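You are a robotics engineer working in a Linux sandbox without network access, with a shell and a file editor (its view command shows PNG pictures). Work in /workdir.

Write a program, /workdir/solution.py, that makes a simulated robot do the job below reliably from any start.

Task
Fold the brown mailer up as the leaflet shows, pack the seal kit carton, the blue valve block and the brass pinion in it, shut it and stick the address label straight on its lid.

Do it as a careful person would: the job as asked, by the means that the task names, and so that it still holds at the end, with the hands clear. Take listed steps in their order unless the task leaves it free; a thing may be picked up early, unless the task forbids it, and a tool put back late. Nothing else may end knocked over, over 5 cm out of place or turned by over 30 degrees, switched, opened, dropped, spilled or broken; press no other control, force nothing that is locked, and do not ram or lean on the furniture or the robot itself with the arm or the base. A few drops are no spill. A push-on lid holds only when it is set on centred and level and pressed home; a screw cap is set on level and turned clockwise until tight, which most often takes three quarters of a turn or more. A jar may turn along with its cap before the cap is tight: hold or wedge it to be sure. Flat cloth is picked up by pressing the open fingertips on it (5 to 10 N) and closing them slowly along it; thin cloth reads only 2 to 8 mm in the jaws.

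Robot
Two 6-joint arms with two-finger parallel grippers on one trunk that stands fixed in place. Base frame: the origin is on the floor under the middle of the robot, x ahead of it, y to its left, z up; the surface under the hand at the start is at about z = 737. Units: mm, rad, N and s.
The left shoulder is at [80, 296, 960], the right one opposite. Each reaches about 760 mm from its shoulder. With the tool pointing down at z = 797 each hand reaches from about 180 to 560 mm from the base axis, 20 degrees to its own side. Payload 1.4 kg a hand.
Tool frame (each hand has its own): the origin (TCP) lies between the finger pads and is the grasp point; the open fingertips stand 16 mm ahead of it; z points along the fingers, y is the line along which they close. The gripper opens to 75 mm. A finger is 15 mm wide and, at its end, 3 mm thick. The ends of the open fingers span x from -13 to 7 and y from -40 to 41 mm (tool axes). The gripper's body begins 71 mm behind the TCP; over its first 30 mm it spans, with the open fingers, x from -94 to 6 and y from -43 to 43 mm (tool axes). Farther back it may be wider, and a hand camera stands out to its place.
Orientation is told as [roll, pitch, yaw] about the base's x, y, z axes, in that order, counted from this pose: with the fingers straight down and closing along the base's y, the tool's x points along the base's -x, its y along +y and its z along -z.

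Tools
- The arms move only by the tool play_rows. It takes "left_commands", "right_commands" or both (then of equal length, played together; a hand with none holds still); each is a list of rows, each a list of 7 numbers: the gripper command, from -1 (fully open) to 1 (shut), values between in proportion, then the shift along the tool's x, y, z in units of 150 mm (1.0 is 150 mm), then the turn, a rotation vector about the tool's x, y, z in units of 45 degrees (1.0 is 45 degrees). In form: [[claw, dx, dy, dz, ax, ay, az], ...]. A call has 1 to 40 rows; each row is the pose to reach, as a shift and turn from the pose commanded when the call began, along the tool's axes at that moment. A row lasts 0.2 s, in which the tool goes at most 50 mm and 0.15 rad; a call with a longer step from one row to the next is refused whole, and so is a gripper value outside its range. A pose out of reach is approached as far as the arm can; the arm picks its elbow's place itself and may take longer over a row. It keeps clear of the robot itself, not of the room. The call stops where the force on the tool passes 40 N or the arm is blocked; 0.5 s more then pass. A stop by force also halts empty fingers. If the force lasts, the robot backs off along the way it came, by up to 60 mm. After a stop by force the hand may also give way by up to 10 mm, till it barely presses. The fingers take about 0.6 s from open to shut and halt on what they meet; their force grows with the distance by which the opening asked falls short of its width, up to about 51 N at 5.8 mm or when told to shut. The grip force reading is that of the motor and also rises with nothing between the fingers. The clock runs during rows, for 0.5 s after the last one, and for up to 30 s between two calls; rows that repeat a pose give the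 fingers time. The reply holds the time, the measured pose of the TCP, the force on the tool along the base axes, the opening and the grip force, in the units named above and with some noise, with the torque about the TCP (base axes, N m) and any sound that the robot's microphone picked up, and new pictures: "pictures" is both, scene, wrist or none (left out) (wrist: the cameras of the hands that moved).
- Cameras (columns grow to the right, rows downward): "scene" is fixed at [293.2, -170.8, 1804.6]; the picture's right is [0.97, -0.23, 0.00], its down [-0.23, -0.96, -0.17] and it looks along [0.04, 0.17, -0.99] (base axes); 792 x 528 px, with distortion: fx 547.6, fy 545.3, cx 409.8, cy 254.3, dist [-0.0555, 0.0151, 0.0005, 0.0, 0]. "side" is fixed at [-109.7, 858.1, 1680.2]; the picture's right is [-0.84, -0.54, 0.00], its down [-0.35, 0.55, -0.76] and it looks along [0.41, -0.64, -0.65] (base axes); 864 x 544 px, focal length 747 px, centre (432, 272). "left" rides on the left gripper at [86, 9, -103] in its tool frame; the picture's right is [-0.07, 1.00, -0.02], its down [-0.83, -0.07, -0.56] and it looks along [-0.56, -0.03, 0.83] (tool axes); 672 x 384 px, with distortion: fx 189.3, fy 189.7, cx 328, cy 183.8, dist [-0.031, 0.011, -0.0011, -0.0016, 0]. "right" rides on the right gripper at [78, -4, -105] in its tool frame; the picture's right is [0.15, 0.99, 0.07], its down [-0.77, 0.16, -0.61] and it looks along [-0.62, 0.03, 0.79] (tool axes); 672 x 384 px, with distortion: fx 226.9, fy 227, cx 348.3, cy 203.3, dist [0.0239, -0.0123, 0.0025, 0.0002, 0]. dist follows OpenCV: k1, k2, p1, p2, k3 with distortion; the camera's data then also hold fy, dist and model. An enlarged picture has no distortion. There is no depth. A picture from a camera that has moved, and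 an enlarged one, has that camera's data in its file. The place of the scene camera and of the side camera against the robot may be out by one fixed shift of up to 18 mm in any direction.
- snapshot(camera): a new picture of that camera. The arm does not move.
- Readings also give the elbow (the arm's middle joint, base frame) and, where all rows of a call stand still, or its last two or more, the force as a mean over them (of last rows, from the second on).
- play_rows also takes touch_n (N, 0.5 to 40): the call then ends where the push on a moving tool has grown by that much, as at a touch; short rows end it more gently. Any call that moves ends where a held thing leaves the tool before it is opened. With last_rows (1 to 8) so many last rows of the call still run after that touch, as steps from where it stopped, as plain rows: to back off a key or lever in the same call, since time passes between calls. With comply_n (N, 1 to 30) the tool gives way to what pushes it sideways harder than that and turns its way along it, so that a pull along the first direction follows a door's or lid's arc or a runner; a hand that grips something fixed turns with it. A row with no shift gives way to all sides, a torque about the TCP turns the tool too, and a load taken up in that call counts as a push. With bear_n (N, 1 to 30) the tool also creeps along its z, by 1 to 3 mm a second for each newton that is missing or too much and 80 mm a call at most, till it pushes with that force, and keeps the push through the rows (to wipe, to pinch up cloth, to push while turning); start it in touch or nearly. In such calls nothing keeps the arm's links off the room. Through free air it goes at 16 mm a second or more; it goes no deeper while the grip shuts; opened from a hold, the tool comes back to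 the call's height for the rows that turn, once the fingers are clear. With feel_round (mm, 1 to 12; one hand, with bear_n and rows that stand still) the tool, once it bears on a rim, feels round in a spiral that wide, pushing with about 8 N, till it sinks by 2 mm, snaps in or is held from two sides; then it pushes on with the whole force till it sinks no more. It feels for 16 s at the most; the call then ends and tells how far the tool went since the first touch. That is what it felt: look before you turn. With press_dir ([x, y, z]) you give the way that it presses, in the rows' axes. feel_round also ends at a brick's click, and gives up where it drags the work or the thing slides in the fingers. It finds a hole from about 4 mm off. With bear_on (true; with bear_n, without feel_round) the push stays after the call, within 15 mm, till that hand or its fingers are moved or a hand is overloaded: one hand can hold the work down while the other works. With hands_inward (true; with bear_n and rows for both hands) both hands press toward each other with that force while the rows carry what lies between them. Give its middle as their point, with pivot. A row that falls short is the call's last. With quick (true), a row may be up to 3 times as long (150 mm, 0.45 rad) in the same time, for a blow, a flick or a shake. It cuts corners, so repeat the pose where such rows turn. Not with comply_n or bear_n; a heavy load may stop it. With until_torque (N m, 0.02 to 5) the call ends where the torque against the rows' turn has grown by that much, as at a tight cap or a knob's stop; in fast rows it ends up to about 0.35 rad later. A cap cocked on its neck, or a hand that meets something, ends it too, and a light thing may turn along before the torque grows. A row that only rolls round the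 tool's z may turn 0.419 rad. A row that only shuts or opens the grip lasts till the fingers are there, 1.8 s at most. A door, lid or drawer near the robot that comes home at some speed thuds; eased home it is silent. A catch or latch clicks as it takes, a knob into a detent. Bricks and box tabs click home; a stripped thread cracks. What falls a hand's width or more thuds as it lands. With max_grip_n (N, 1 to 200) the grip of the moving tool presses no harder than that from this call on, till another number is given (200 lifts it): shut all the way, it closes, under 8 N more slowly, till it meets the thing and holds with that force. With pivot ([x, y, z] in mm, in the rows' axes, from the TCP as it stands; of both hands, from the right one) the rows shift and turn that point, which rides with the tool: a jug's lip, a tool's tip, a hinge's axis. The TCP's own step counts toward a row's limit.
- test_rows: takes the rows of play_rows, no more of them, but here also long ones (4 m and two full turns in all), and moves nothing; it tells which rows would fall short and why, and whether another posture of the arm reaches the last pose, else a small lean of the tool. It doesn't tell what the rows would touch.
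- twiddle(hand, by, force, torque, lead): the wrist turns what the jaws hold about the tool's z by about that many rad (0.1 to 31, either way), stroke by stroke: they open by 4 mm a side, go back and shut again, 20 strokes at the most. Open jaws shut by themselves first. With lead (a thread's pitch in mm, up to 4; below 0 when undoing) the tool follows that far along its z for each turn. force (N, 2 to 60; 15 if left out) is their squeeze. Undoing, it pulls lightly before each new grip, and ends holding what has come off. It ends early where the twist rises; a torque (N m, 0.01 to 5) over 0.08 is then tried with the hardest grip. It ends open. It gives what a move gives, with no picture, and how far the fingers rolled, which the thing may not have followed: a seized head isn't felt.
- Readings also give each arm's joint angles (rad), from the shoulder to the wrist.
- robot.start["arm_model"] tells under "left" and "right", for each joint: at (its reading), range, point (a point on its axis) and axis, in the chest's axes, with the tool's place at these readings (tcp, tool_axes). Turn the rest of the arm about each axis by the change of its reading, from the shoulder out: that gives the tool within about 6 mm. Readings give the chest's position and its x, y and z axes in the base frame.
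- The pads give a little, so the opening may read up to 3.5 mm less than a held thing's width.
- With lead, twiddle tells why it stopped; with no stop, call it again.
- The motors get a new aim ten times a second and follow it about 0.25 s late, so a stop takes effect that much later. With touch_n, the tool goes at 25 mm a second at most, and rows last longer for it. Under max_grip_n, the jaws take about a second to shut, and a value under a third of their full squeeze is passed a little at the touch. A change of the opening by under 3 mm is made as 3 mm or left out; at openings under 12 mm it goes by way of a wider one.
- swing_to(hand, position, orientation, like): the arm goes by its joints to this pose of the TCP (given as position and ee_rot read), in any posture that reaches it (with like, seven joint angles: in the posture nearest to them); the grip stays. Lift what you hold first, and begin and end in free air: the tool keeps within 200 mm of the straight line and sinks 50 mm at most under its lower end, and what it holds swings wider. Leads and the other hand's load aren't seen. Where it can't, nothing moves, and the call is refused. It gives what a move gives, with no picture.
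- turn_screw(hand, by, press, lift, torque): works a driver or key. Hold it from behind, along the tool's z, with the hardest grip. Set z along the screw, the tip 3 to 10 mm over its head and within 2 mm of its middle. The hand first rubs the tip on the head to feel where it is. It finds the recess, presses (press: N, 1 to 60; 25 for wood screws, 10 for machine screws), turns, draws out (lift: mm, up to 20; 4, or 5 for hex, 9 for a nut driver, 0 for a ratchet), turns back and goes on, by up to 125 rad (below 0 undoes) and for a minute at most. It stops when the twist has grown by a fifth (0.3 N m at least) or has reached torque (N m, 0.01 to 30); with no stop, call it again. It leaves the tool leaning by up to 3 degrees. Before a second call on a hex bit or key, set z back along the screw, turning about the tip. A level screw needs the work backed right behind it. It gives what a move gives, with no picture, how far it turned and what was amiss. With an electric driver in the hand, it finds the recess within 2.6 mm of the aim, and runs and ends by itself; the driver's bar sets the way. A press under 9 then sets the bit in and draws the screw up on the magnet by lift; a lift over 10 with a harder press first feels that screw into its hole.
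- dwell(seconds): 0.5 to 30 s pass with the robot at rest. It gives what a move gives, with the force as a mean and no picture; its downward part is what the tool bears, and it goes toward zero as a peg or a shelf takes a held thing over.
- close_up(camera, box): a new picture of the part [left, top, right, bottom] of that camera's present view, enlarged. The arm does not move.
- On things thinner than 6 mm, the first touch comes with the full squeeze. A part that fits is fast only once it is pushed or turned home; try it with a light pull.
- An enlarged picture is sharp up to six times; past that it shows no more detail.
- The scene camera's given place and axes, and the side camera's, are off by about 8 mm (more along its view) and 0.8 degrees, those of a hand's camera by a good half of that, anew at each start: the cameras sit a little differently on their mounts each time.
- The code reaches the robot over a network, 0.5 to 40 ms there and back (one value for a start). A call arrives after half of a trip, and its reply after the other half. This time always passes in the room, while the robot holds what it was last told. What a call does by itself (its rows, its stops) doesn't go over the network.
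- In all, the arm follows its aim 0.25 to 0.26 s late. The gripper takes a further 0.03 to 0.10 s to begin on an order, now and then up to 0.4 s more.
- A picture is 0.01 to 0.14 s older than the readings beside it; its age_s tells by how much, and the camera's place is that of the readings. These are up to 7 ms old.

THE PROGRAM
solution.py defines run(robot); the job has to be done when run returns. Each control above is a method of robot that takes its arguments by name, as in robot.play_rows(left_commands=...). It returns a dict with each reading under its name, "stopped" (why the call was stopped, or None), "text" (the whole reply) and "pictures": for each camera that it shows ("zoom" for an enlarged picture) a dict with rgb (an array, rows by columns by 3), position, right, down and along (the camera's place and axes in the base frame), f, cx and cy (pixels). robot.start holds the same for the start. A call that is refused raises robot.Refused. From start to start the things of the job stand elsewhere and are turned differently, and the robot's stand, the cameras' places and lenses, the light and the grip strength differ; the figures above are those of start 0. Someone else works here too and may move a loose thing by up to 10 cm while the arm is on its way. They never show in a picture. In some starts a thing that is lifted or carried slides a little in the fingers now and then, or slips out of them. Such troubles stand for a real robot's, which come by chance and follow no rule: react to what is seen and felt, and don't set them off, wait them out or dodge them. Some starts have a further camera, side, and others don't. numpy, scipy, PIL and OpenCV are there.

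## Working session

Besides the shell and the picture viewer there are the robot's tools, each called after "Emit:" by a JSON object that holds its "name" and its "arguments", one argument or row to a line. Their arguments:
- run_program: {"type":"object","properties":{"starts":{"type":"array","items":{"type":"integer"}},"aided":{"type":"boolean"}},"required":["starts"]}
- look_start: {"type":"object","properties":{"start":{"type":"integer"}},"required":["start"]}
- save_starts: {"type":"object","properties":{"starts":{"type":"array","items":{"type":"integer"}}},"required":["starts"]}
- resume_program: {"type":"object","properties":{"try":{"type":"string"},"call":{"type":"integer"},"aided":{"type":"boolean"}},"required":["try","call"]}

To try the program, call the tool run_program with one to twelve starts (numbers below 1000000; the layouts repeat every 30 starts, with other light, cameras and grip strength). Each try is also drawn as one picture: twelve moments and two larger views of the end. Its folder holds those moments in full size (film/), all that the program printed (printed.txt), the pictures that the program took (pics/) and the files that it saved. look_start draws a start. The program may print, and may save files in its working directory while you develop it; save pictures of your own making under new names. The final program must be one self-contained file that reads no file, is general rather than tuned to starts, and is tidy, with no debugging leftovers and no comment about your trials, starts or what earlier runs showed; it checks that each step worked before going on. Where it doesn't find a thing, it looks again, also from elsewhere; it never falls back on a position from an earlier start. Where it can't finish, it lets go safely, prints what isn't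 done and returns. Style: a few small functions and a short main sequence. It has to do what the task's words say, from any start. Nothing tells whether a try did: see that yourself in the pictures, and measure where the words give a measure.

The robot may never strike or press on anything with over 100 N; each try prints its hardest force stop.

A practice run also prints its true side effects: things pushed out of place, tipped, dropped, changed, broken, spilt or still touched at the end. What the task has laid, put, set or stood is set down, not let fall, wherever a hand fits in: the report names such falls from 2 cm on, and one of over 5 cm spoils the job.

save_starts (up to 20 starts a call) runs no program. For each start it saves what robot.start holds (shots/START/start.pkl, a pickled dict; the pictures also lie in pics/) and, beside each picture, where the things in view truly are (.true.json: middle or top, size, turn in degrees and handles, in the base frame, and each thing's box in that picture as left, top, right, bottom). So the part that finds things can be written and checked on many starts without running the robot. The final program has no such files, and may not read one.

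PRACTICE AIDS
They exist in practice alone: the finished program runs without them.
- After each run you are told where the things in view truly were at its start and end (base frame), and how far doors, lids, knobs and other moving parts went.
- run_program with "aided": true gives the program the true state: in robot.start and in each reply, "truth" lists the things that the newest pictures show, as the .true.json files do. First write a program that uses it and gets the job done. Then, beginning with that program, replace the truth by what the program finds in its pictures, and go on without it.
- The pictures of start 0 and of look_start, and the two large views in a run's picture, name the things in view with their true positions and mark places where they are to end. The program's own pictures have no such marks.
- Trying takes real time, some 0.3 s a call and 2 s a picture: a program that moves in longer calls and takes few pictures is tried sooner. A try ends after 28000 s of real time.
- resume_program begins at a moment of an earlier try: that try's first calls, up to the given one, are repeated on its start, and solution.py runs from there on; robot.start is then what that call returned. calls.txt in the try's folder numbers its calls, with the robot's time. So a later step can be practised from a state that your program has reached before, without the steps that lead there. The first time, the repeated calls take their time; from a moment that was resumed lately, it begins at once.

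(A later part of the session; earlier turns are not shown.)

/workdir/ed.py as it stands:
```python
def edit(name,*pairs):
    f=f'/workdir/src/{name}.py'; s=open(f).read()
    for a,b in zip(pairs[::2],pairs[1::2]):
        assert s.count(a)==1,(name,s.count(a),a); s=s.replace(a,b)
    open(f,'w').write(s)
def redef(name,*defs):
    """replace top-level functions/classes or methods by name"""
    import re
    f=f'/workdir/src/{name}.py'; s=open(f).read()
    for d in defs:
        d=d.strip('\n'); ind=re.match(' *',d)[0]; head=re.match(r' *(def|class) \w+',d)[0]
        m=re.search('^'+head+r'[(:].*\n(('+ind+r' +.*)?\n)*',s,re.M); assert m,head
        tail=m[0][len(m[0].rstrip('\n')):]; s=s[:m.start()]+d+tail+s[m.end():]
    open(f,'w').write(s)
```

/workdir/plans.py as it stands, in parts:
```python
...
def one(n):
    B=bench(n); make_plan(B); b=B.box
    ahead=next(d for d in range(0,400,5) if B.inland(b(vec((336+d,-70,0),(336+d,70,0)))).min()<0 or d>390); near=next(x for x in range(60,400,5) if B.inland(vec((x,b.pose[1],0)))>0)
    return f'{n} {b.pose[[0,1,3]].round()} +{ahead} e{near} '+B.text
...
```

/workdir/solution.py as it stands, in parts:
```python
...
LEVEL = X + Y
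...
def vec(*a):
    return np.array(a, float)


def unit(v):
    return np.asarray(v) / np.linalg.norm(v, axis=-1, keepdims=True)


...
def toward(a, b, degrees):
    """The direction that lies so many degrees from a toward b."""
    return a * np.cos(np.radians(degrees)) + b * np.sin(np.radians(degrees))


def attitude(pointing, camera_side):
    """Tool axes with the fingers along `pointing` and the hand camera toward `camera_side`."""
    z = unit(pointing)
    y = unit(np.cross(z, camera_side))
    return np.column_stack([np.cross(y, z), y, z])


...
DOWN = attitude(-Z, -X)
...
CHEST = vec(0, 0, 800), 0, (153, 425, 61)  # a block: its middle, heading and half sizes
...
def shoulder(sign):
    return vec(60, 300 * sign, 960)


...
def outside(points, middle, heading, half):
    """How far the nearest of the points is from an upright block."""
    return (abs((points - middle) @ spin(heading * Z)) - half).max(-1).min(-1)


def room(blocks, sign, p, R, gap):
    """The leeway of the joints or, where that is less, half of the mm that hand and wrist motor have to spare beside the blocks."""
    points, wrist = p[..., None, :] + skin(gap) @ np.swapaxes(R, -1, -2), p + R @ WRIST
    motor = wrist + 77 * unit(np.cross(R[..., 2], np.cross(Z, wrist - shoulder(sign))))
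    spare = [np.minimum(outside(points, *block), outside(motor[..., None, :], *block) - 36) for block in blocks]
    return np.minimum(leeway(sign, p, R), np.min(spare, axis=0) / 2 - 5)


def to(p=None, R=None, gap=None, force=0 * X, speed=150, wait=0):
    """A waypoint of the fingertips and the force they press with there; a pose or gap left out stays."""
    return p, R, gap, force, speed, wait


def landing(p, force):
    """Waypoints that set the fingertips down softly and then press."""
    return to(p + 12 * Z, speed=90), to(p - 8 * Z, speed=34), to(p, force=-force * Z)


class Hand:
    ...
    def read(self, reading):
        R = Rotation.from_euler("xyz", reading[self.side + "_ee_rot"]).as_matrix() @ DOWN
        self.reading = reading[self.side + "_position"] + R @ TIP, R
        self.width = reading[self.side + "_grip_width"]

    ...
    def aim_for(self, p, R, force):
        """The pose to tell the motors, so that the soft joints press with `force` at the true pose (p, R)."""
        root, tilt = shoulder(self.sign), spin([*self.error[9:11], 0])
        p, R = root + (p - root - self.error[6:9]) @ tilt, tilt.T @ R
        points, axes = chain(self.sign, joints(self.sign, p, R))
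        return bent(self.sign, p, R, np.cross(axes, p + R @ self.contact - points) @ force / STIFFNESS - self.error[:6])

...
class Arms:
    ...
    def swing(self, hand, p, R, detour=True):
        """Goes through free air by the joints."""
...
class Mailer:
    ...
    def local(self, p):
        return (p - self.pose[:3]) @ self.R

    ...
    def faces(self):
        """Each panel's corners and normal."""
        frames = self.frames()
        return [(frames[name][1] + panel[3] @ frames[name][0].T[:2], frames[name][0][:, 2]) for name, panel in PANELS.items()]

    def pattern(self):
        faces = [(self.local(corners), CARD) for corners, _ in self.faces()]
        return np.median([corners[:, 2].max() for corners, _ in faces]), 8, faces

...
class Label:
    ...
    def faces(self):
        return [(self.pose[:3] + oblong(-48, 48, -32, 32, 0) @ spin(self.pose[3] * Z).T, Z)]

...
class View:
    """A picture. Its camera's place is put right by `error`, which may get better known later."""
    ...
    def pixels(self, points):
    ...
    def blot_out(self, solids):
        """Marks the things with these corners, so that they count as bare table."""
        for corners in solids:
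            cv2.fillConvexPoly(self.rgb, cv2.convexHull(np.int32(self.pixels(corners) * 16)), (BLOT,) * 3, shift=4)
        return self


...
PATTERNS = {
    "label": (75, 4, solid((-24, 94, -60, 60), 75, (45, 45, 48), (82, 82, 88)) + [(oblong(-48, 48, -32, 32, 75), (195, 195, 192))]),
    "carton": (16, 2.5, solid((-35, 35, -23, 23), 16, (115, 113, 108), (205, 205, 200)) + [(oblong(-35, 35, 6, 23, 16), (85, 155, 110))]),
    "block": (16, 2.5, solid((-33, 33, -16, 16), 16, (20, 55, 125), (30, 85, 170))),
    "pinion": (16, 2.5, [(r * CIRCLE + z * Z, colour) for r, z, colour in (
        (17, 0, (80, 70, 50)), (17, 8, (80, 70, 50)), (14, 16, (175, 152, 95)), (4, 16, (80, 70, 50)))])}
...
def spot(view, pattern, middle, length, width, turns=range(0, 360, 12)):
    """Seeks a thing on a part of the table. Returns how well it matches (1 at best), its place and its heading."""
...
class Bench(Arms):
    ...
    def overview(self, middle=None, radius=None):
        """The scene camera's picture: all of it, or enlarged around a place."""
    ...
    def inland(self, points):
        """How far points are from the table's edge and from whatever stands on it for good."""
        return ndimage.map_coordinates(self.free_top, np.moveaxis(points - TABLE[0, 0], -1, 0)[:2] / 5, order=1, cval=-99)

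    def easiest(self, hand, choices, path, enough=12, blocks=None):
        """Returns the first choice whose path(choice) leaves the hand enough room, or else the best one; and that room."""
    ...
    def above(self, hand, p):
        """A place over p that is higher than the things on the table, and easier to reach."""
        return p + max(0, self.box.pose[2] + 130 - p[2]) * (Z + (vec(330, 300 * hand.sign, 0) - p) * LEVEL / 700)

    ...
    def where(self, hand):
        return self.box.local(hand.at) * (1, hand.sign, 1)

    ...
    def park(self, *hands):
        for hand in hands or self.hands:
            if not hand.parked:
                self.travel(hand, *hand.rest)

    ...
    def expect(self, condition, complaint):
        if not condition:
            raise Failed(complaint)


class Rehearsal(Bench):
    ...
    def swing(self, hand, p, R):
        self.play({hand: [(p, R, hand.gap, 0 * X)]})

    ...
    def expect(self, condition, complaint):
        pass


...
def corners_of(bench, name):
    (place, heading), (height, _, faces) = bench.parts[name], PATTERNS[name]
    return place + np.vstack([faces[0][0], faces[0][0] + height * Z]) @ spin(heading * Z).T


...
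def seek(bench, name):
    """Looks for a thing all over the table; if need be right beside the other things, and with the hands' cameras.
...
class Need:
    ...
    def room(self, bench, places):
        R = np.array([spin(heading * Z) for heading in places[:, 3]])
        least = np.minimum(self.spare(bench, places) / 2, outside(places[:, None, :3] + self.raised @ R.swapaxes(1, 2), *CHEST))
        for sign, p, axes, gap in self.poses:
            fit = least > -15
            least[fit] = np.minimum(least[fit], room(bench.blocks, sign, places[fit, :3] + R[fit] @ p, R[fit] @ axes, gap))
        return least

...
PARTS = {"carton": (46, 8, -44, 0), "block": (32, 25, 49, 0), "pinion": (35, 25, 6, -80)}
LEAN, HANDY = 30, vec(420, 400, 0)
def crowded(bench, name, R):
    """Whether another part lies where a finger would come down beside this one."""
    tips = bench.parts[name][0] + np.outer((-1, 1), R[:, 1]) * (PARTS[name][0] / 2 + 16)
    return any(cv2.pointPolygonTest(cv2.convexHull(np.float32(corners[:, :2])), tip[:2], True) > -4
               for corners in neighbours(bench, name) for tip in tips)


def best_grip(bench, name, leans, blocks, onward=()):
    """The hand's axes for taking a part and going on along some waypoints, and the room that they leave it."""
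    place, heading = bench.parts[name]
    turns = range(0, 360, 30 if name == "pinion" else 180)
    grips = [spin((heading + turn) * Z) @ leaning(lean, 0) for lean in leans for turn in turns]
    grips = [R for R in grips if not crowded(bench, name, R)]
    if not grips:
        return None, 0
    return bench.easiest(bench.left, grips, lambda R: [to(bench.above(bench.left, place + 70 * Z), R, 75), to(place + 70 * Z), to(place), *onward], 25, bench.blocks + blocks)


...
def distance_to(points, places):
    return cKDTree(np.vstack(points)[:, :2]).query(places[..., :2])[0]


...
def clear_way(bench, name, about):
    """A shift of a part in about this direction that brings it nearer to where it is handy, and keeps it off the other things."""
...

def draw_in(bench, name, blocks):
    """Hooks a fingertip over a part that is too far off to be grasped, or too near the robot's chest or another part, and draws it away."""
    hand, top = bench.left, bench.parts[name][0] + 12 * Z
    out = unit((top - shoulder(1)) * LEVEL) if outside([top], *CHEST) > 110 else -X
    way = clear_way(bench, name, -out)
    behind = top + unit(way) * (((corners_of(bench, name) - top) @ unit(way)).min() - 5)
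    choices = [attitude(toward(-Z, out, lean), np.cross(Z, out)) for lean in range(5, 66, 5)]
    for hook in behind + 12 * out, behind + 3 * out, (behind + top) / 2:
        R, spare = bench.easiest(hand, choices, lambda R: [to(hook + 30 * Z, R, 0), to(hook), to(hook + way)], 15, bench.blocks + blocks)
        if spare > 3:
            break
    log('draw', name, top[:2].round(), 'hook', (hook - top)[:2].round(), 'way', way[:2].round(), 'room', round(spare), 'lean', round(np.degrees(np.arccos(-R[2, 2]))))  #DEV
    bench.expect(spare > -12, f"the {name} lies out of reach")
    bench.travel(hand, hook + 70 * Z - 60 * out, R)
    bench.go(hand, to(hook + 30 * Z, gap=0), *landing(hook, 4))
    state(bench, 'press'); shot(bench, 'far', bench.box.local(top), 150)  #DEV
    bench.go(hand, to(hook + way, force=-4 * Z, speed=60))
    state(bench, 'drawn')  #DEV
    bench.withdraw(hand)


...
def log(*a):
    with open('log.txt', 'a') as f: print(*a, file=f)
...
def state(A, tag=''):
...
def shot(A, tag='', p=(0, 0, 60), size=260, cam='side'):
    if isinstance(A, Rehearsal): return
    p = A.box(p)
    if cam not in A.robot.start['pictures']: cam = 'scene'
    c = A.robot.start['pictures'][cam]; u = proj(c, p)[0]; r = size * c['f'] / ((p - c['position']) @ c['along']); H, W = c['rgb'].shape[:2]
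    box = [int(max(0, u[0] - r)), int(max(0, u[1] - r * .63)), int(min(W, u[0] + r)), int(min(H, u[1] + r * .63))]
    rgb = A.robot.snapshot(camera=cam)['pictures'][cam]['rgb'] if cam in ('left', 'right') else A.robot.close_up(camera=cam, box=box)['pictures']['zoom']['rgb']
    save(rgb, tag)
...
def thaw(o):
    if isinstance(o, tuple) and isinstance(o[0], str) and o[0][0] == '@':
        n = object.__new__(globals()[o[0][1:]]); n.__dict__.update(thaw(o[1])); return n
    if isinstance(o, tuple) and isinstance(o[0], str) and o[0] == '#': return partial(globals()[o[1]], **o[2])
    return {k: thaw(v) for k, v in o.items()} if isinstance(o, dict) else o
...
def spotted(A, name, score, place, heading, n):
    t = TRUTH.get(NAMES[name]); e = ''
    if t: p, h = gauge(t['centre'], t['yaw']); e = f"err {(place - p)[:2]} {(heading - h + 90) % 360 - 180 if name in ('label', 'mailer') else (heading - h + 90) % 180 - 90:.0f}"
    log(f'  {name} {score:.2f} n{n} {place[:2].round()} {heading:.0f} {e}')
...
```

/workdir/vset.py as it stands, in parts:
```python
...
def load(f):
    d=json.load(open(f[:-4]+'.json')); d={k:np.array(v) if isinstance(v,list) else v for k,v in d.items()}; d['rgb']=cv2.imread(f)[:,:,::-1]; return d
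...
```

```bash
cd /workdir && for d in runs/122_*; do echo "# $d"; grep -E '^(draw|VERDICT|RETRY|EXC|NOTE|\[drawn|aside)' $d/log.txt | sed -E 's/  */ /g; s/\[drawn\] [0-9]+ l=\([^)]*\)/   ->/; s/\.([] ])/\1/g' | cut -c1-130; done; echo; tail -n 24 runs/122_start113/log.txt | sed 's/  */ /g' | cut -c1-190
```

```text
# runs/122_start113
aside pinion [440 380 744.5] 85.0
draw block [718 424] hook [53 10] way [-138 -26] room 14 lean 65
   -> block=272,254,8,153,0
NOTE 13 18 left hand : row 13 (row 13: the arm can't take that pose from this posture; short by 3.0 mm and 0.017 rad)
NOTE 3 3 left hand : row 3 (row 3: joint 4 at its end (1 is at the shoulder); short by 10.0 mm and 0.0 rad)
VERDICT crowded pinion block 52.0
draw block [564 399] hook [52 10] way [-108 -21] room 23 lean 20
   -> block=133,245,8,-181,0
aside block [440 380 744.5] 85.0
VERDICT cleared carton [370 441] 8 block [440 380] 8 pinion [560 448] 24
VERDICT crowded carton block 50.0
draw carton [423 426] hook [57 -5] way [-59 11] room 32 lean 5
   -> carton=68,338,8,-189,0
VERDICT cleared carton [357 424] 8 block [440 380] 8 pinion [560 448] 24
VERDICT crowded pinion carton 54.0
draw carton [358 423] hook [46 36] way [-44 -40] room 31 lean 5
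   -> carton=8,328,8,-174,0
draw carton [778 -6] hook [16 17] way [-75 -80] room -9 lean 5
EXC Failed(Refused('it found no way there; nothing moved')) test_crowd:1951 clear_parts:1458 set_aside:1440 draw_in:1415 travel:71
# runs/122_start251
aside block [420 400 738.5] 86.0
draw carton [724 214] hook [ 46 -27] way [-111 85] room 17 lean 65
   -> carton=124,312,8,152,0
VERDICT crowded pinion block 42.0
draw block [422 397] hook [46 27] way [-49 -34] room 30 lean 5
   -> block=-131,321,8,32,0
VERDICT cleared carton [590 297] 8 block [370 374] 8 pinion [413 437] 24
NOTE 6 15 stopped in row 6 (left hand): the held thing left the tool; the commanded pose is now the measured one
VERDICT crowded carton block 195.0
VERDICT cleared carton [550 302] 8 block [370 374] 8 pinion [413 437] 24
VERDICT crowded pinion carton 52.0
draw carton [550 300] hook [ 41 -34] way [-90 107] room 18 lean 10
   -> carton=-57,362,8,155,0
VERDICT cleared carton [456 396] 8 block [370 374] 8 pinion [578 346] 24
draw carton [640 219] hook [ 26 -36] way [-23 56] room 29 lean 40
   -> carton=157,274,8,190,0
VERDICT far40 carton [643 221] moved [-3 29] tilt 0
draw block [637 398] hook [ 50 -12] way [-131 49] room 22 lean 35
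   -> block=-24,424,8,11,0
VERDICT far35 block [639 399] moved [-134 46] tilt 0
draw pinion [633 417] hook [30 14] way [-94 -58] room 30 lean 40
   -> pinion=27,359,8,-162,0
VERDICT far40 pinion [635 419] moved [-102 -51] tilt 0
# runs/122_start302
aside pinion [400 400 745.5] 87.0
aside carton [490 390 745.5] 85.0
aside block [450 480 745.5] 89.0
VERDICT crowded pinion block 46.0
draw block [450 483] hook [35 39] way [-63 -90] room 31 lean 5
   -> block=-49,412,8,-145,0
VERDICT cleared carton [490 389] 8 block [374 417] 8 pinion [430 524] 24
VERDICT crowded carton block 53.0
draw block [373 422] hook [53 5] way [-85 -2] room 33 lean 5
   -> block=-119,386,8,-146,0
aside block [360 460 745.5] 88.0
aside carton [430 400 745.5] 89.0
NOTE 8 8 stopped in row 8 (left hand): the held thing left the tool; the commanded pose is now the measured one
VERDICT cleared carton [432 395] 8 block [358 461] 8 pinion [430 524] 24
VERDICT crowded pinion carton 46.0
draw carton [432 396] hook [51 13] way [-107 -27] room 34 lean 5
   -> carton=-92,357,8,-153,0
aside carton [450 440 745.5] 85.0
aside pinion [500 360 745.5] 87.0
VERDICT cleared carton [450 436] 8 block [358 461] 8 pinion [498 362] 24
draw carton [646 332] hook [54 19] way [-101 -43] room 30 lean 50
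   -> carton=141,326,8,-168,0
VERDICT far50 carton [644 336] moved [-108 -40] tilt 0
draw block [644 317] hook [ 35 -25] way [-57 63] room 28 lean 40
   -> block=209,402,8,181,0
VERDICT far40 block [641 318] moved [-12 43] tilt 0
draw pinion [623 454] hook [33 9] way [-135 -37] room 22 lean 60
   -> pinion=58,435,8,102,0
VERDICT far60 pinion [619 456] moved [-150 -38] tilt 0
# runs/122_start86
aside pinion [420 400 740.9] 89.0
aside carton [470 470 740.9] 85.0
draw block [697 43] hook [ 15 -35] way [-20 139] room 15 lean 60
   -> block=87,341,8,-125,0
aside block [500 360 740.9] 85.0
VERDICT crowded pinion block 45.0
aside pinion [420 400 740.9] 81.0
VERDICT cleared carton [468 470] 8 block [496 360] 8 pinion [416 397] 24
VERDICT crowded carton block 57.0
draw carton [500 313] hook [54 9] way [-108 -22] room 27 lean 5
   -> carton=-228,322,8,-149,0
aside carton [470 470 740.9] 86.0
VERDICT cleared carton [470 469] 8 block [497 368] 8 pinion [416 397] 24
VERDICT crowded pinion carton 56.0
draw carton [471 467] hook [45 35] way [-63 -57] room 25 lean 5
   -> carton=-280,426,8,-127,0
VERDICT cleared carton [396 422] 8 block [497 368] 8 pinion [446 517] 24
draw carton [640 192] hook [ 47 -32] way [-106 91] room 17 lean 35
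   -> carton=7,386,8,189,0
VERDICT far35 carton [643 197] moved [-11 56] tilt 0
draw block [628 448] hook [51 13] way [-135 -35] room 28 lean 40
   -> block=-196,462,8,-149,0
VERDICT far40 block [631 453] moved [-144 -36] tilt 0
draw pinion [642 381] hook [31 12] way [-124 -66] room 27 lean 60
   -> pinion=-126,393,8,-90,0
VERDICT far60 pinion [644 385] moved [-141 -62] tilt 0

VERDICT crowded carton block 50.0
draw carton [423. 426.] hook [57. -5.] way [-59. 11.] room 32 lean 5
[press] 275 l=(170,296,4 e 7,3,8 w0 F-0.1,-0.0,-1.5 N1) carton=123,324,8,-185,0
[drawn] 276 l=(117,324,3 e 6,3,9 w0 F-0.2,-0.4,-0.0 N4) carton=68,338,8,-189,0
 carton 0.70 n1 [358. 424.] -172 err [ 2.9 -2.6] 1
 carton 0.69 n1 [357. 424.] -172 err [ 1.9 -2.6] 1
 block 0.83 n1 [440. 380.] 12 err [-1. -2.8] -1
 pinion 0.81 n1 [560. 448.] 6 err [-1.5 -2.3] -85
VERDICT cleared carton [357. 424.] 8 block [440. 380.] 8 pinion [560. 448.] 24
 pinion 0.70 n-1 [567. 451.] 44 err [5. 0.7] -47
[grip] 312 l=(266,301,2 e -0,1,-1 w28 F0.0,-0.0,-0.4 N2) carton=59,340,8,-189,0
[down] 317 l=(71,385,2 e -4,-3,-2 w28 F-0.3,-0.4,-0.5 N2) pinion=63,394,8,-13,0
 carton 0.64 n1 [358. 423.] -172 err [ 2.9 -3.6] 1
 block 0.83 n1 [440. 380.] 12 err [-1. -2.8] -1
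 pinion 0.57 n1 [344. 476.] 40 err [ 0.8 -4. ] 40
VERDICT crowded pinion carton 54.0
draw carton [358. 423.] hook [46. 36.] way [-44. -40.] room 31 lean 5
[press] 342 l=(109,355,6 e 5,3,6 w0 F-0.3,-0.0,-1.0 N1) pinion=62,394,8,-16,0
[drawn] 344 l=(56,331,6 e 5,0,6 w0 F-0.1,-0.3,-0.3 N4) carton=8,328,8,-174,0
 carton 0.39 n5 [778. -6.] 88 err [ 180.1 -349.1] 88
draw carton [778. -6.] hook [16. 17.] way [-75. -80.] room -9 lean 5
EXC Failed(Refused('it found no way there; nothing moved')) test_crowd:1951 clear_parts:1458 set_aside:1440 draw_in:1415 travel:712 swing:253 swing:251
[exc] 385 l=(-5,311,194 e -2,0,2 w14 F-0.1,0.2,0.9 N3) r=(-557,-488,215 e 1,2,1 w75 F0.2,0.0,0.3 N2) carton=268,191,-732,-16,0 heard: thud
```

```bash
cd /workdir; python3 - <<'E'
exec(open('/workdir/ed.py').read())
redef('pack','''def crowded(bench, name, tips):
    """Whether another part lies where a fingertip would come down beside this one."""
    return any(cv2.pointPolygonTest(cv2.convexHull(np.float32(corners[:, :2])), tip[:2], True) > -4
               for corners in neighbours(bench, name) for tip in tips)
''','''def clear_way(bench, name):
    """Where a fingertip can come down behind a part, and a shift from there: square to a side of the part,
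    toward where it is handy, well within the table and off the other things."""
    place, heading = bench.parts[name]
    others = [bench.box(next(iter(bench.plan.values())).outline)] + [corners.mean(0) for corners in neighbours(bench, name)]

    def behind(way):
        return place + unit(way) * (((corners_of(bench, name) - place) @ unit(way)).min() - 11)

    def merit(way):
        points = place + np.outer((0.3, 0.55, 0.8, 1), way)
        free = distance_to(others, points).clip(0, 85) + 6 * bench.inland(points).clip(None, 70)
        return free @ (1, 1, 1, 3) / 6 - (place + way - HANDY) ** 2 @ LEVEL / 1500 - 60 * crowded(bench, name, [behind(way)])

    angles = range(0, 360, 10) if name == "pinion" else heading + np.add.outer((0, 90, 180, 270), (-8, 0, 8)).ravel()
    way = max((far * toward(X, Y, angle) for angle in angles for far in (60, 85, 110, 140)), key=merit)
    return behind(way), way
''','''def draw_in(bench, name, blocks):
    """Hooks a fingertip behind a part that is too far off to be grasped, or too near the robot's chest or another part, and draws it away."""
    hand, place, (behind, way) = bench.left, bench.parts[name][0], clear_way(bench, name)
    out = unit((place - shoulder(1)) * LEVEL) if outside([place], *CHEST) > 110 else -X
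    choices = [attitude(toward(-Z, out, lean), np.cross(Z, out)) for lean in range(5, 66, 5)]
    for share in 1, 0.8, 0.5:
        hook = place + share * (behind - place) + 8 * Z + 4 * out
        R, spare = bench.easiest(hand, choices, lambda R: [to(hook + 35 * Z, R, 0), to(hook), to(hook + way)], 15, bench.blocks + blocks)
        if spare > 3:
            break
    log('draw', name, place[:2].round(), round(bench.parts[name][1]), 'hook', (hook - place)[:2].round(), 'way', way[:2].round(), 'room', round(spare), 'lean', round(np.degrees(np.arccos(-R[2, 2]))), 'inland', bench.inland(np.array([place, place + way])).round())  #DEV
    bench.expect(spare > -8, f"the {name} lies out of reach")
    bench.travel(hand, hook + 75 * Z - 70 * R[:, 2] * LEVEL, R)
    bench.go(hand, to(hook + 35 * Z, gap=0), *landing(hook, 3.5))
    state(bench, 'press'); shot(bench, 'far', bench.box.local(place), 150)  #DEV
    bench.go(hand, to(hook + way, force=-3.5 * Z, speed=60))
    state(bench, 'drawn')  #DEV
    bench.withdraw(hand)
''')
edit('pack','''    grips = [R for R in grips if not crowded(bench, name, R)]
''','''    grips = [R for R in grips if not crowded(bench, name, place + np.outer((-1, 1), R[:, 1]) * (PARTS[name][0] / 2 + 16))]
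''')
E
./mk exp/crowd.py && cat > t14.py <<'E'
# offline: where would far/near/crowded parts be drawn?  simulate repeated ideal draws
import sys,pickle,zlib,numpy as np,glob
import solution as S
np.set_printoptions(precision=0,suppress=True); S.log=lambda *a: None; S.state=S.shot=lambda *a,**k: None
rng=np.random.default_rng(0)
class B(S.Bench):
    def __init__(s): pass
    def travel(s,h,p,R):
        s.low=min(S.room(s.blocks,1,*h.aim_for(q,R,0*S.X),40) for q in (p,s.above(h,p)))
    def go(s,*a,**k): pass
    def withdraw(s,h): pass
for d in sys.argv[1:]:
    c=pickle.loads(zlib.decompress(open(f'runs/{d}/ck_layout.pkl','rb').read())); b=B(); b.__dict__.update(S.thaw(c['rest']))
    b.left=object.__new__(S.Hand); b.left.__dict__.update(c['hands'][0]); P=dict(b.parts); out=[]
    for _ in range(24):
        name=rng.choice(list(P)); b.parts=dict(P); p=P[name][0]+rng.uniform(30,100)*S.toward(S.X,S.Y,rng.uniform(0,360)); h=rng.uniform(-180,180)
        rest=[q for n,(q,_) in P.items() if n!=name]
        if b.inland(p[None])[0]<30 or S.distance_to([b.box(next(iter(b.plan.values())).outline)],p)<35 or S.distance_to(rest,p)<48: continue
        b.parts[name]=p,h; p0=p; t=''
        for k in range(4):
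            if S.best_grip(b,name,(30,15,0,40,-12),[])[1]>=4: break
            w=S.clear_way(b,name)[1]
            try: S.draw_in(b,name,[])
            except S.Failed: t+=' REFUSED'; break
            p=p+w; b.parts[name]=p,h; t+=f' >({p[0]:.0f},{p[1]:.0f}) i{b.inland(p[None])[0]:.0f} n{S.distance_to(rest,p):.0f} t{b.low:.0f}'
        if t: print(d[4:],name,f'({p0[0]:.0f},{p0[1]:.0f})',t,flush=True)
E
OMP_NUM_THREADS=1 timeout 500 python3 t14.py 122_start113 122_start251 122_start302 122_start86 121_start320 121_start217 107_start218 102_start245
```

```text
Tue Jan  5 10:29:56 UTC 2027
start113 block (792,379)  >(691,475) i140 n304 t30 >(570,404) i223 n164 t29
start113 block (690,354)  >(571,428) i199 n179 t33
start113 block (767,383)  >(632,421) i200 n227 t30
start113 block (724,509)  >(613,424) i200 n211 t29
start113 block (737,479)  >(609,421) i203 n206 t29
start113 block (694,379)  >(556,404) i225 n152 t31
start113 block (625,448)  >(487,422) i181 n118 t31
start251 carton (720,283)  >(612,304) i229 n81 t30 >(600,444) i153 n109 t34 >(460,431) i74 n118 t31
start251 carton (756,246)  >(617,232) i217 n138 t28 >(609,317) i236 n71 t27 >(575,453) i129 n107 t33 >(445,401) i87 n113 t28
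start251 carton (681,240)  >(623,367) i226 n80 t34 >(548,486) i87 n136 t32 >(430,410) i70 n131 t22
start251 carton (765,156)  >(655,241) i180 n154 t29 >(595,302) i245 n69 t33
start86 block (665,64)  >(646,203) i224 n144 t31
start86 block (746,-23)  REFUSED
start86 block (784,33)  REFUSED
start86 block (768,0)  REFUSED
start86 block (748,92)  >(629,166) i228 n151 t28
start86 block (732,-27)  REFUSED
start86 block (689,11)  >(649,145) i204 n179 t29
start86 block (723,91)  >(627,193) i238 n133 t29
start86 block (685,9)  >(637,141) i214 n174 t29
start86 block (727,134)  >(697,271) i222 n180 t30
start320 block (609,62)  >(680,183) i250 n217 t38 >(570,269) i199 n130 t34
start320 block (680,148)  >(581,247) i214 n132 t35
start320 block (667,123)  >(544,189) i190 n81 t34
start320 block (660,190)  >(561,289) i187 n116 t36
start320 block (661,24)  >(617,157) i268 n157 t35 >(574,290) i199 n128 t36
start217 carton (711,206)  >(649,331) i184 n297 t38
start218 carton (701,415)  >(601,514) i207 n138 t28
start218 carton (638,477)  >(530,497) i256 n85 t27
start218 carton (559,472)  >(501,459) i268 n103 t27
start218 block (555,569)  >(489,482) i279 n129 t24
start218 carton (624,500)  >(550,457) i221 n128 t25
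start245 carton (638,461)  >(531,488) i173 n86 t33
start245 carton (690,406)  >(555,443) i211 n92 t32
```

Emit:
{"name": "run_program", "arguments": {
  "starts": [113,251,302,86],
  "aided": true
}}

```text
start 113: the program ran to its end; ended at 382 s after 175 calls; force stops 0; side effects: none; picture: runs/123_start113/film.png
truly, at the start (base frame, mm): brown mailer middle [398.0, 85.0, 741.0], turned -74.0 degrees; seal kit carton middle [375.0, 445.0, 748.0], turned -70.0 degrees; brown mailer inside top [402.0, 86.0, 742.0], turned -74.0 degrees; blue valve block middle [726.0, 424.0, 747.0], turned 169.0 degrees; brass pinion middle [438.0, 317.0, 748.0], turned -149.0 degrees; address label middle [338.0, -362.0, 814.0], turned -127.0 degrees; brown mailer right front ear middle [338.0, -73.0, 741.0], turned to -0.0 degrees (shut 90.0, open 0.0); brown mailer front wall middle [299.0, 56.0, 741.0], turned to 0.0 degrees (shut 90.0, open 0.0); brown mailer right outer wall middle [438.0, -54.0, 741.0], turned to -0.0 degrees (shut 90.0, open 0.0); brown mailer right wall top middle [449.0, -93.0, 741.0], turned to 0.0 degrees (shut 90.0, open 0.0); brown mailer left wall top middle [347.0, 263.0, 741.0], turned to 0.0 degrees (shut 90.0, open 0.0); brown mailer left outer wall middle [358.0, 224.0, 741.0], turned to 0.0 degrees (shut 90.0, open 0.0); brown mailer left inner wall middle [336.0, 300.0, 741.0], turned to 0.0 degrees (shut 90.0, open 0.0); brown mailer left front ear middle [263.0, 187.0, 741.0], turned to -0.0 degrees (shut 90.0, open 0.0); brown mailer right inner wall middle [460.0, -130.0, 741.0], turned to 0.0 degrees (shut 90.0, open 0.0); brown mailer left back ear middle [458.0, 243.0, 741.0], turned to 0.0 degrees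 (shut 90.0, open 0.0)
truly, at the end (base frame, mm): brown mailer middle [398.0, 85.0, 741.0], turned -74.0 degrees; seal kit carton middle [656.0, 401.0, 748.0], turned 153.0 degrees; brown mailer inside top [402.0, 86.0, 742.0], turned -74.0 degrees; blue valve block middle [453.0, 385.0, 747.0], turned -160.0 degrees; brass pinion middle [447.0, 501.0, 748.0], turned -58.0 degrees; address label middle [338.0, -362.0, 814.0], turned -127.0 degrees; label feeder middle [366.0, -383.0, 777.0], turned -127.0 degrees
truly, parts that move: brown mailer right front ear turns from 90 (shut) to 0 (open) degrees: -0 at the start, -0 to -0 on the way, -0 at the end; brown mailer front wall turns from 90 (shut) to 0 (open) degrees: 0 at the start, 0 to 0 on the way, 0 at the end; brown mailer right outer wall turns from 90 (shut) to 0 (open) degrees: -0 at the start, -0 to -0 on the way, -0 at the end; brown mailer right wall top turns from 90 (shut) to 0 (open) degrees: 0 at the start, 0 to 0 on the way, 0 at the end; brown mailer left wall top turns from 90 (shut) to 0 (open) degrees: 0 at the start, 0 to 0 on the way, 0 at the end; brown mailer left outer wall turns from 90 (shut) to 0 (open) degrees: 0 at the start, 0 to 0 on the way, 0 at the end; brown mailer left inner wall turns from 90 (shut) to 0 (open) degrees: 0 at the start, 0 to 0 on the way, 0 at the end; brown mailer left front ear turns from 90 (shut) to 0 (open) degrees: -0 at the start, -0 to -0 on the way, -0 at the end

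start 251: the program ran to its end; ended at 169 s after 79 calls; force stops 0; side effects: none; picture: runs/123_start251/film.png
truly, at the start (base frame, mm): brown mailer middle [410.0, 33.0, 736.0], turned -107.0 degrees; seal kit carton middle [727.0, 216.0, 743.0], turned 135.0 degrees; brown mailer inside top [414.0, 32.0, 738.0], turned -107.0 degrees; blue valve block middle [365.0, 266.0, 743.0], turned -28.0 degrees; brass pinion middle [548.0, 351.0, 743.0], turned 35.0 degrees; address label middle [557.0, -424.0, 810.0], turned -86.0 degrees; brown mailer right front ear middle [273.0, -66.0, 736.0], turned to -0.0 degrees (shut 90.0, open 0.0); brown mailer left front ear middle [353.0, 192.0, 736.0], turned to -0.0 degrees (shut 90.0, open 0.0); brown mailer right outer wall middle [367.0, -106.0, 736.0], turned to -0.0 degrees (shut 90.0, open 0.0); brown mailer left wall top middle [465.0, 210.0, 736.0], turned to 0.0 degrees (shut 90.0, open 0.0); brown mailer front wall middle [312.0, 63.0, 736.0], turned to 0.0 degrees (shut 90.0, open 0.0); brown mailer left inner wall middle [477.0, 247.0, 736.0], turned to 0.0 degrees (shut 90.0, open 0.0); brown mailer left outer wall middle [453.0, 171.0, 736.0], turned to 0.0 degrees (shut 90.0, open 0.0); brown mailer right wall top middle [355.0, -144.0, 736.0], turned to 0.0 degrees (shut 90.0, open 0.0); brown mailer right inner wall middle [344.0, -181.0, 736.0], turned to 0.0 degrees (shut 90.0, open 0.0); brown mailer right back ear middle [467.0, -126.0, 736.0], turned to 0.0 degrees (shut 90.0, open 0.0)
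truly, at the end (base frame, mm): brown mailer middle [410.0, 33.0, 736.0], turned -107.0 degrees; seal kit carton middle [610.0, 312.0, 743.0], turned 130.0 degrees; brown mailer inside top [414.0, 32.0, 738.0], turned -107.0 degrees; blue valve block middle [422.0, 400.0, 743.0], turned 15.0 degrees; brass pinion middle [411.0, 443.0, 743.0], turned 113.0 degrees; address label middle [557.0, -424.0, 810.0], turned -86.0 degrees
truly, parts that move: brown mailer right front ear turns from 90 (shut) to 0 (open) degrees: -0 at the start, -0 to -0 on the way, -0 at the end; brown mailer left front ear turns from 90 (shut) to 0 (open) degrees: -0 at the start, -0 to -0 on the way, -0 at the end; brown mailer right outer wall turns from 90 (shut) to 0 (open) degrees: -0 at the start, -0 to -0 on the way, -0 at the end; brown mailer left wall top turns from 90 (shut) to 0 (open) degrees: 0 at the start, 0 to 0 on the way, 0 at the end; brown mailer front wall turns from 90 (shut) to 0 (open) degrees: 0 at the start, 0 to 0 on the way, 0 at the end; brown mailer left inner wall turns from 90 (shut) to 0 (open) degrees: 0 at the start, 0 to 0 on the way, 0 at the end; brown mailer left outer wall turns from 90 (shut) to 0 (open) degrees: 0 at the start, 0 to 0 on the way, 0 at the end; brown mailer right wall top turns from 90 (shut) to 0 (open) degrees: 0 at the start, 0 to 0 on the way, 0 at the end

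start 302: the program ran to its end; ended at 493 s after 229 calls; force stops 0; side effects: none; picture: runs/123_start302/film.png
truly, at the start (base frame, mm): brown mailer middle [339.0, 9.0, 745.0], turned -102.0 degrees; seal kit carton middle [327.0, 343.0, 751.0], turned 134.0 degrees; brown mailer inside top [343.0, 8.0, 746.0], turned -102.0 degrees; blue valve block middle [507.0, 269.0, 752.0], turned -164.0 degrees; brass pinion middle [207.0, 251.0, 752.0], turned 103.0 degrees; address label middle [367.0, -453.0, 818.0], turned -61.0 degrees; brown mailer left inner wall middle [384.0, 229.0, 745.0], turned to 0.0 degrees (shut 90.0, open 0.0); brown mailer left wall top middle [376.0, 190.0, 745.0], turned to 0.0 degrees (shut 90.0, open 0.0); brown mailer left outer wall middle [368.0, 151.0, 745.0], turned to 0.0 degrees (shut 90.0, open 0.0); brown mailer right front ear middle [212.0, -103.0, 745.0], turned to -0.0 degrees (shut 90.0, open 0.0); brown mailer front wall middle [238.0, 30.0, 745.0], turned to 0.0 degrees (shut 90.0, open 0.0); brown mailer right outer wall middle [310.0, -133.0, 745.0], turned to -0.0 degrees (shut 90.0, open 0.0); brown mailer left front ear middle [266.0, 162.0, 745.0], turned to -0.0 degrees (shut 90.0, open 0.0); brown mailer right wall top middle [302.0, -172.0, 745.0], turned to 0.0 degrees (shut 90.0, open 0.0); brown mailer left back ear middle [465.0, 121.0, 745.0], turned to 0.0 degrees (shut 90.0, open 0.0); brown mailer right inner wall middle [294.0, -210.0, 745.0], turned to 0.0 degrees (shut 90.0, open 0.0)
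truly, at the end (base frame, mm): brown mailer middle [339.0, 9.0, 745.0], turned -102.0 degrees; seal kit carton middle [499.0, 355.0, 751.0], turned -161.0 degrees; brown mailer inside top [343.0, 8.0, 746.0], turned -102.0 degrees; blue valve block middle [535.0, 280.0, 752.0], turned -167.0 degrees; brass pinion middle [487.0, 447.0, 752.0], turned 170.0 degrees; address label middle [367.0, -453.0, 818.0], turned -61.0 degrees
truly, parts that move: brown mailer left inner wall turns from 90 (shut) to 0 (open) degrees: 0 at the start, 0 to 0 on the way, 0 at the end; brown mailer left wall top turns from 90 (shut) to 0 (open) degrees: 0 at the start, 0 to 0 on the way, 0 at the end; brown mailer left outer wall turns from 90 (shut) to 0 (open) degrees: 0 at the start, 0 to 0 on the way, 0 at the end; brown mailer right front ear turns from 90 (shut) to 0 (open) degrees: -0 at the start, -0 to -0 on the way, -0 at the end; brown mailer front wall turns from 90 (shut) to 0 (open) degrees: 0 at the start, 0 to 0 on the way, 0 at the end; brown mailer right outer wall turns from 90 (shut) to 0 (open) degrees: -0 at the start, -0 to -0 on the way, -0 at the end; brown mailer left front ear turns from 90 (shut) to 0 (open) degrees: -0 at the start, -0 to -0 on the way, -0 at the end; brown mailer right wall top turns from 90 (shut) to 0 (open) degrees: 0 at the start, 0 to 0 on the way, 0 at the end

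start 86: the program ran to its end; ended at 514 s after 246 calls; force stops 0; side effects: none; picture: runs/123_start86/film.png
truly, at the start (base frame, mm): brown mailer middle [433.0, -78.0, 737.0], turned -120.0 degrees; seal kit carton middle [518.0, 272.0, 743.0], turned -140.0 degrees; brown mailer inside top [436.0, -80.0, 738.0], turned -120.0 degrees; blue valve block middle [701.0, 46.0, 743.0], turned -153.0 degrees; brass pinion middle [405.0, 202.0, 744.0], turned -98.0 degrees; address label middle [463.0, -495.0, 810.0], turned -114.0 degrees; brown mailer right outer wall middle [361.0, -204.0, 737.0], turned to -0.0 degrees (shut 90.0, open 0.0); brown mailer right wall top middle [341.0, -238.0, 737.0], turned to 0.0 degrees (shut 90.0, open 0.0); brown mailer right front ear middle [277.0, -144.0, 737.0], turned to -0.0 degrees (shut 90.0, open 0.0); brown mailer right inner wall middle [321.0, -272.0, 737.0], turned to 0.0 degrees (shut 90.0, open 0.0); brown mailer right back ear middle [454.0, -246.0, 737.0], turned to 0.0 degrees (shut 90.0, open 0.0); brown mailer front wall middle [344.0, -27.0, 737.0], turned to 0.0 degrees (shut 90.0, open 0.0); brown mailer back wall middle [522.0, -129.0, 737.0], turned to -0.0 degrees (shut 90.0, open 0.0); brown mailer right lid wing middle [549.0, -288.0, 737.0], turned to 0.0 degrees (shut 90.0, open 0.0); brown mailer lid middle [610.0, -180.0, 737.0], turned to -0.0 degrees (shut 90.0, open 0.0); brown mailer left outer wall middle [505.0, 48.0, 737.0], turned to 0.0 degrees (shut 90.0, open 0.0)
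truly, at the end (base frame, mm): brown mailer middle [433.0, -78.0, 737.0], turned -120.0 degrees; seal kit carton middle [506.0, 313.0, 743.0], turned -161.0 degrees; brown mailer inside top [436.0, -80.0, 738.0], turned -120.0 degrees; blue valve block middle [495.0, 411.0, 743.0], turned -151.0 degrees; brass pinion middle [590.0, 322.0, 744.0], turned -52.0 degrees; address label middle [463.0, -495.0, 810.0], turned -114.0 degrees
truly, parts that move: brown mailer right outer wall turns from 90 (shut) to 0 (open) degrees: -0 at the start, -0 to -0 on the way, -0 at the end; brown mailer right wall top turns from 90 (shut) to 0 (open) degrees: 0 at the start, 0 to 0 on the way, 0 at the end; brown mailer right front ear turns from 90 (shut) to 0 (open) degrees: -0 at the start, -0 to -0 on the way, -0 at the end; brown mailer right inner wall turns from 90 (shut) to 0 (open) degrees: 0 at the start, 0 to 0 on the way, 0 at the end; brown mailer right back ear turns from 90 (shut) to 0 (open) degrees: 0 at the start, 0 to 0 on the way, 0 at the end; brown mailer front wall turns from 90 (shut) to 0 (open) degrees: 0 at the start, 0 to 0 on the way, 0 at the end; brown mailer back wall turns from 90 (shut) to 0 (open) degrees: -0 at the start, -0 to -0 on the way, -0 at the end; brown mailer right lid wing turns from 90 (shut) to 0 (open) degrees: 0 at the start, 0 to 0 on the way, 0 at the end
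```

```bash
cd /workdir && for d in runs/123_*; do echo "# $d"; grep -E '^(draw|VERDICT (far|need|crowd)|RETRY|EXC|NOTE)' $d/log.txt | sed -E 's/  */ /g; s/\.([] ])/\1/g' | cut -c1-150; done; echo; tail -n 12 runs/123_start251/log.txt | sed 's/  */ /g' | cut -c1-190; tail -n 12 runs/123_start113/log.txt | sed 's/  */ /g' | cut -c1-190
```

```text
# runs/123_start113
draw block [719 426] 168 hook [50 -2] way [-140 10] room 16 lean 65 inland [190 193]
NOTE 7 12 left hand : row 7 (row 7: the arm can't take that pose from this posture; short by 9.0 mm and 0.017 rad)
VERDICT crowded pinion block 47.0
draw block [562 426] 176 hook [50 4] way [-110 -8] room 23 lean 20 inland [204 147]
VERDICT crowded carton block 51.0
draw carton [427 430] -160 hook [-39 -22] way [53 28] room 33 lean 5 inland [121 170]
VERDICT crowded pinion carton 58.0
draw carton [468 446] -160 hook [-44 -9] way [59 12] room 32 lean 5 inland [159 176]
draw carton [648 343] -160 hook [ 22 -34] way [-66 124] room 22 lean 35 inland [255 162]
VERDICT far35 carton [655 344] moved [ 1 57] tilt 0
# runs/123_start251
draw carton [723 214] 136 hook [ 37 -32] way [-101 97] room 17 lean 60 inland [109 222]
VERDICT crowded pinion block 574.0
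draw pinion [ 674 -118] 44 hook [ 10 -14] way [-70 121] room -9 lean 5 inland [156 229]
EXC Failed('the pinion lies out of reach') test_crowd:1955 clear_parts:1462 set_aside:1444 draw_in:1418
# runs/123_start302
VERDICT crowded pinion block 43.0
draw block [459 480] 26 hook [42 27] way [-116 -78] room 30 lean 5 inland [160 165]
VERDICT crowded carton block 49.0
draw block [342 413] 26 hook [-40 -13] way [81 26] room 32 lean 5 inland [166 201]
NOTE 9 24 stopped in row 9 (left hand): the held thing left the tool; the commanded pose is now the measured one
VERDICT crowded pinion carton 92.0
draw carton [643 378] -160 hook [52 11] way [-137 -29] room 28 lean 40 inland [147 217]
VERDICT far40 carton [640 382] moved [-141 -27] tilt 0
draw block [647 302] 14 hook [47 11] way [-107 -27] room 31 lean 40 inland [ 81 150]
VERDICT far40 block [643 302] moved [-108 -22] tilt 0
draw pinion [630 426] 0 hook [31 -4] way [-138 24] room 28 lean 50 inland [195 192]
VERDICT far50 pinion [626 427] moved [-139 20] tilt 0
# runs/123_start86
draw block [696 41] 26 hook [ 13 -31] way [-43 133] room 17 lean 60 inland [141 207]
VERDICT crowded pinion block 43.0
draw block [510 384] 12 hook [50 4] way [-85 -6] room 20 lean 5 inland [165 81]
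VERDICT crowded carton block 53.0
draw block [422 367] 12 hook [-39 -15] way [132 48] room 29 lean 5 inland [ 78 156]
VERDICT crowded pinion carton 54.0
draw carton [414 418] -166 hook [-42 -17] way [56 22] room 32 lean 5 inland [ 66 120]
draw carton [650 327] -162 hook [52 9] way [-138 -24] room 27 lean 40 inland [233 173]
VERDICT far40 carton [652 334] moved [-146 -21] tilt 0
draw block [630 450] 28 hook [47 17] way [-132 -48] room 29 lean 45 inland [111 150]
VERDICT far45 block [632 457] moved [-137 -46] tilt 0
draw pinion [638 193] 32 hook [ 14 -27] way [-48 132] room 21 lean 55 inland [228 241]
VERDICT far55 pinion [641 197] moved [-51 125] tilt 0

 carton 0.68 n1 [606. 310.] 130 err [-2.1 -1.2] 0
 pinion 0.41 n-1 [546. 352.] 44 err [-0.3 0.5] 9
[grip] 133 l=(39,343,3 e -1,1,-2 w36 F0.1,0.1,-0.7 N3) carton=110,325,8,147,0
[down] 138 l=(-116,388,2 e -0,-4,-2 w36 F0.2,-0.4,-1.0 N1) pinion=-119,392,8,130,0
 carton 0.71 n1 [606. 310.] 130 err [-2.1 -1.2] 0
 block 0.63 n1 [420. 397.] 14 err [-1.5 -3.6] -1
 pinion 0.51 n3 [ 674. -118.] 44 err [ 263.8 -561.7] -69
VERDICT crowded pinion block 574.0
draw pinion [ 674. -118.] 44 hook [ 10. -14.] way [-70. 121.] room -9 lean 5 inland [156. 229.]
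EXC Failed('the pinion lies out of reach') test_crowd:1955 clear_parts:1462 set_aside:1444 draw_in:1418
[exc] 168 l=(-540,367,220 e 1,-4,1 w45 F0.1,-0.4,0.3 N4)

 pinion 0.68 n1 [440. 498.] 34 err [-0.3 -3.8] -88
VERDICT cleared carton [511. 460.] 8 block [447. 384.] 8 pinion [440. 498.] 24
 carton 0.51 n-1 [510. 458.] -160 err [-0.6 -6.3] -0
[grip] 353 l=(217,325,3 e -0,0,-2 w47 F0.3,-0.0,-0.8 N1) carton=219,332,8,-177,0
[down] 357 l=(315,166,3 e -1,-0,-3 w47 F0.2,0.3,-0.7 N1) carton=318,177,8,-177,0
 carton 0.73 n1 [648. 343.] -160 err [-1.9 -3.7] 1
draw carton [648. 343.] -160 hook [ 22. -34.] way [-66. 124.] room 22 lean 35 inland [255. 162.]
[press] 373 l=(318,137,-6 e 10,-0,14 w0 F-0.4,0.2,-1.7 N8) carton=318,181,8,-178,0
[drawn] 376 l=(289,251,-5 e 10,23,13 w0 F-0.5,2.9,-1.3 N4) carton=335,233,8,137,0
 carton 0.73 n1 [648. 400.] 152 err [-2.5 -3.3] -1
VERDICT far35 carton [655. 344.] moved [ 1. 57.] tilt 0
[layout done] 382 l=(-249,546,212 e -1,1,3 w14 F-0.1,0.2,2.1 N2)
```

```bash
cd /workdir; python3 - <<'E'
exec(open('/workdir/ed.py').read())
redef('find','''def seek(bench, name):
    """Looks for a thing all over the table; if need be right beside the other things, and with the hands' cameras.
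    Returns its place and heading."""
    bench.park()
    depth, known = (760, neighbours(bench, name) + [corners for corners, _ in bench.box.faces()]) if name in PARTS else (650, [])
    wanted = PATTERNS.get(name) or bench.box.pattern(), vec(780 - depth / 2, 80, bench.box.pose[2]), depth, 1420
    view = bench.overview()
    found = [spot(view, *wanted)]
    if known and found[0][0] < 0.5:
        found.append(spot(view.blot_out(known), *wanted))
    for hand, x, y in (bench.left, 390, 340), (bench.left, 280, 520), (bench.right, 390, -380):
        if max(score for score, *_ in found) < 0.42:
            bench.swing(hand, vec(x, y, 950), DOWN)
            found.append(spot(bench.view(hand).blot_out(known), *wanted))
            bench.park(hand)
    score, place, heading = max(found, key=lambda f: f[0])
    spotted(bench, name, score, place, heading, len(found))  #DEV
    bench.expect(score > 0.32, f"the {name} is not to be seen")
    return place, heading
''')
E
./mk exp/crowd.py; cat > t15.py <<'E'
import sys,glob,json,pickle,zlib,cv2,numpy as np,re
import solution as S
np.set_printoptions(precision=0,suppress=True)
class B: pass
def pic(f):
    c={k:(np.array(v) if isinstance(v,list) else v) for k,v in json.load(open(f[:-3]+'json')).items()}; c['rgb']=cv2.imread(f)[...,::-1]; return c
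d='123_start251'
c=pickle.loads(zlib.decompress(open(f'runs/{d}/ck_layout.pkl','rb').read())); b=B(); b.__dict__.update(S.thaw(c['rest']))
h=object.__new__(S.Hand); h.__dict__.update(c['hands'][0]); z=b.box.pose[2]
b.parts['carton']=S.vec(606,310,z),130; b.parts['block']=S.vec(420,397,z),14
k=pickle.load(open(f'runs/{d}/k01.pkl','rb'))['views'][1]; p0,R0=k[2]; A0=np.column_stack([k[0][n] for n in('right','down','along')])
w=S.PATTERNS['pinion'],S.vec(400,80,z),760,1420; ims=[]
for cam in 'scene','left':
    p=pic(sorted(glob.glob(f'runs/{d}/pics/*_{cam}.png'))[-1])
    if cam=='left':
        R=np.column_stack([p[n] for n in('right','down','along')])@A0.T@R0; h.reading=p['position']-R@((k[0]['position']-p0)@R0),R
    v=S.View(p,b.scene_error) if cam=='scene' else S.View(p,h.error,h)
    for _ in 0,1:
        a=S.spot(v,*w); t=S.spot(v,w[0],S.vec(410,443,z),30,30); print(cam,'%.2f'%a[0],a[1],'true %.2f'%t[0],t[1])
        v.blot_out(S.neighbours(b,'pinion')+[k for k,_ in b.box.faces()])
    im=np.where(v.rgb>300,(255,0,255),v.rgb).astype('u1')[...,::-1]; u=v.pixels(S.vec(410,443,z)).astype(int)
    ims.append(np.hstack([cv2.resize(im,(750,450)),cv2.resize(cv2.getRectSubPix(np.ascontiguousarray(im),(70,70),tuple(map(float,u))),(450,450),interpolation=0)]))
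cv2.imwrite('pics/m.png',np.vstack(ims))
E
python3 t15.py
```

```text
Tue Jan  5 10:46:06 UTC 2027
scene 0.17 [410. 441. 739.] true 0.17 [410. 442. 739.]
scene 0.40 [410. 438. 739.] true 0.40 [410. 438. 739.]
left 0.51 [ 674. -118.  739.] true 0.29 [408. 444. 739.]
left 0.23 [408. 442. 739.] true 0.27 [408. 442. 739.]
```

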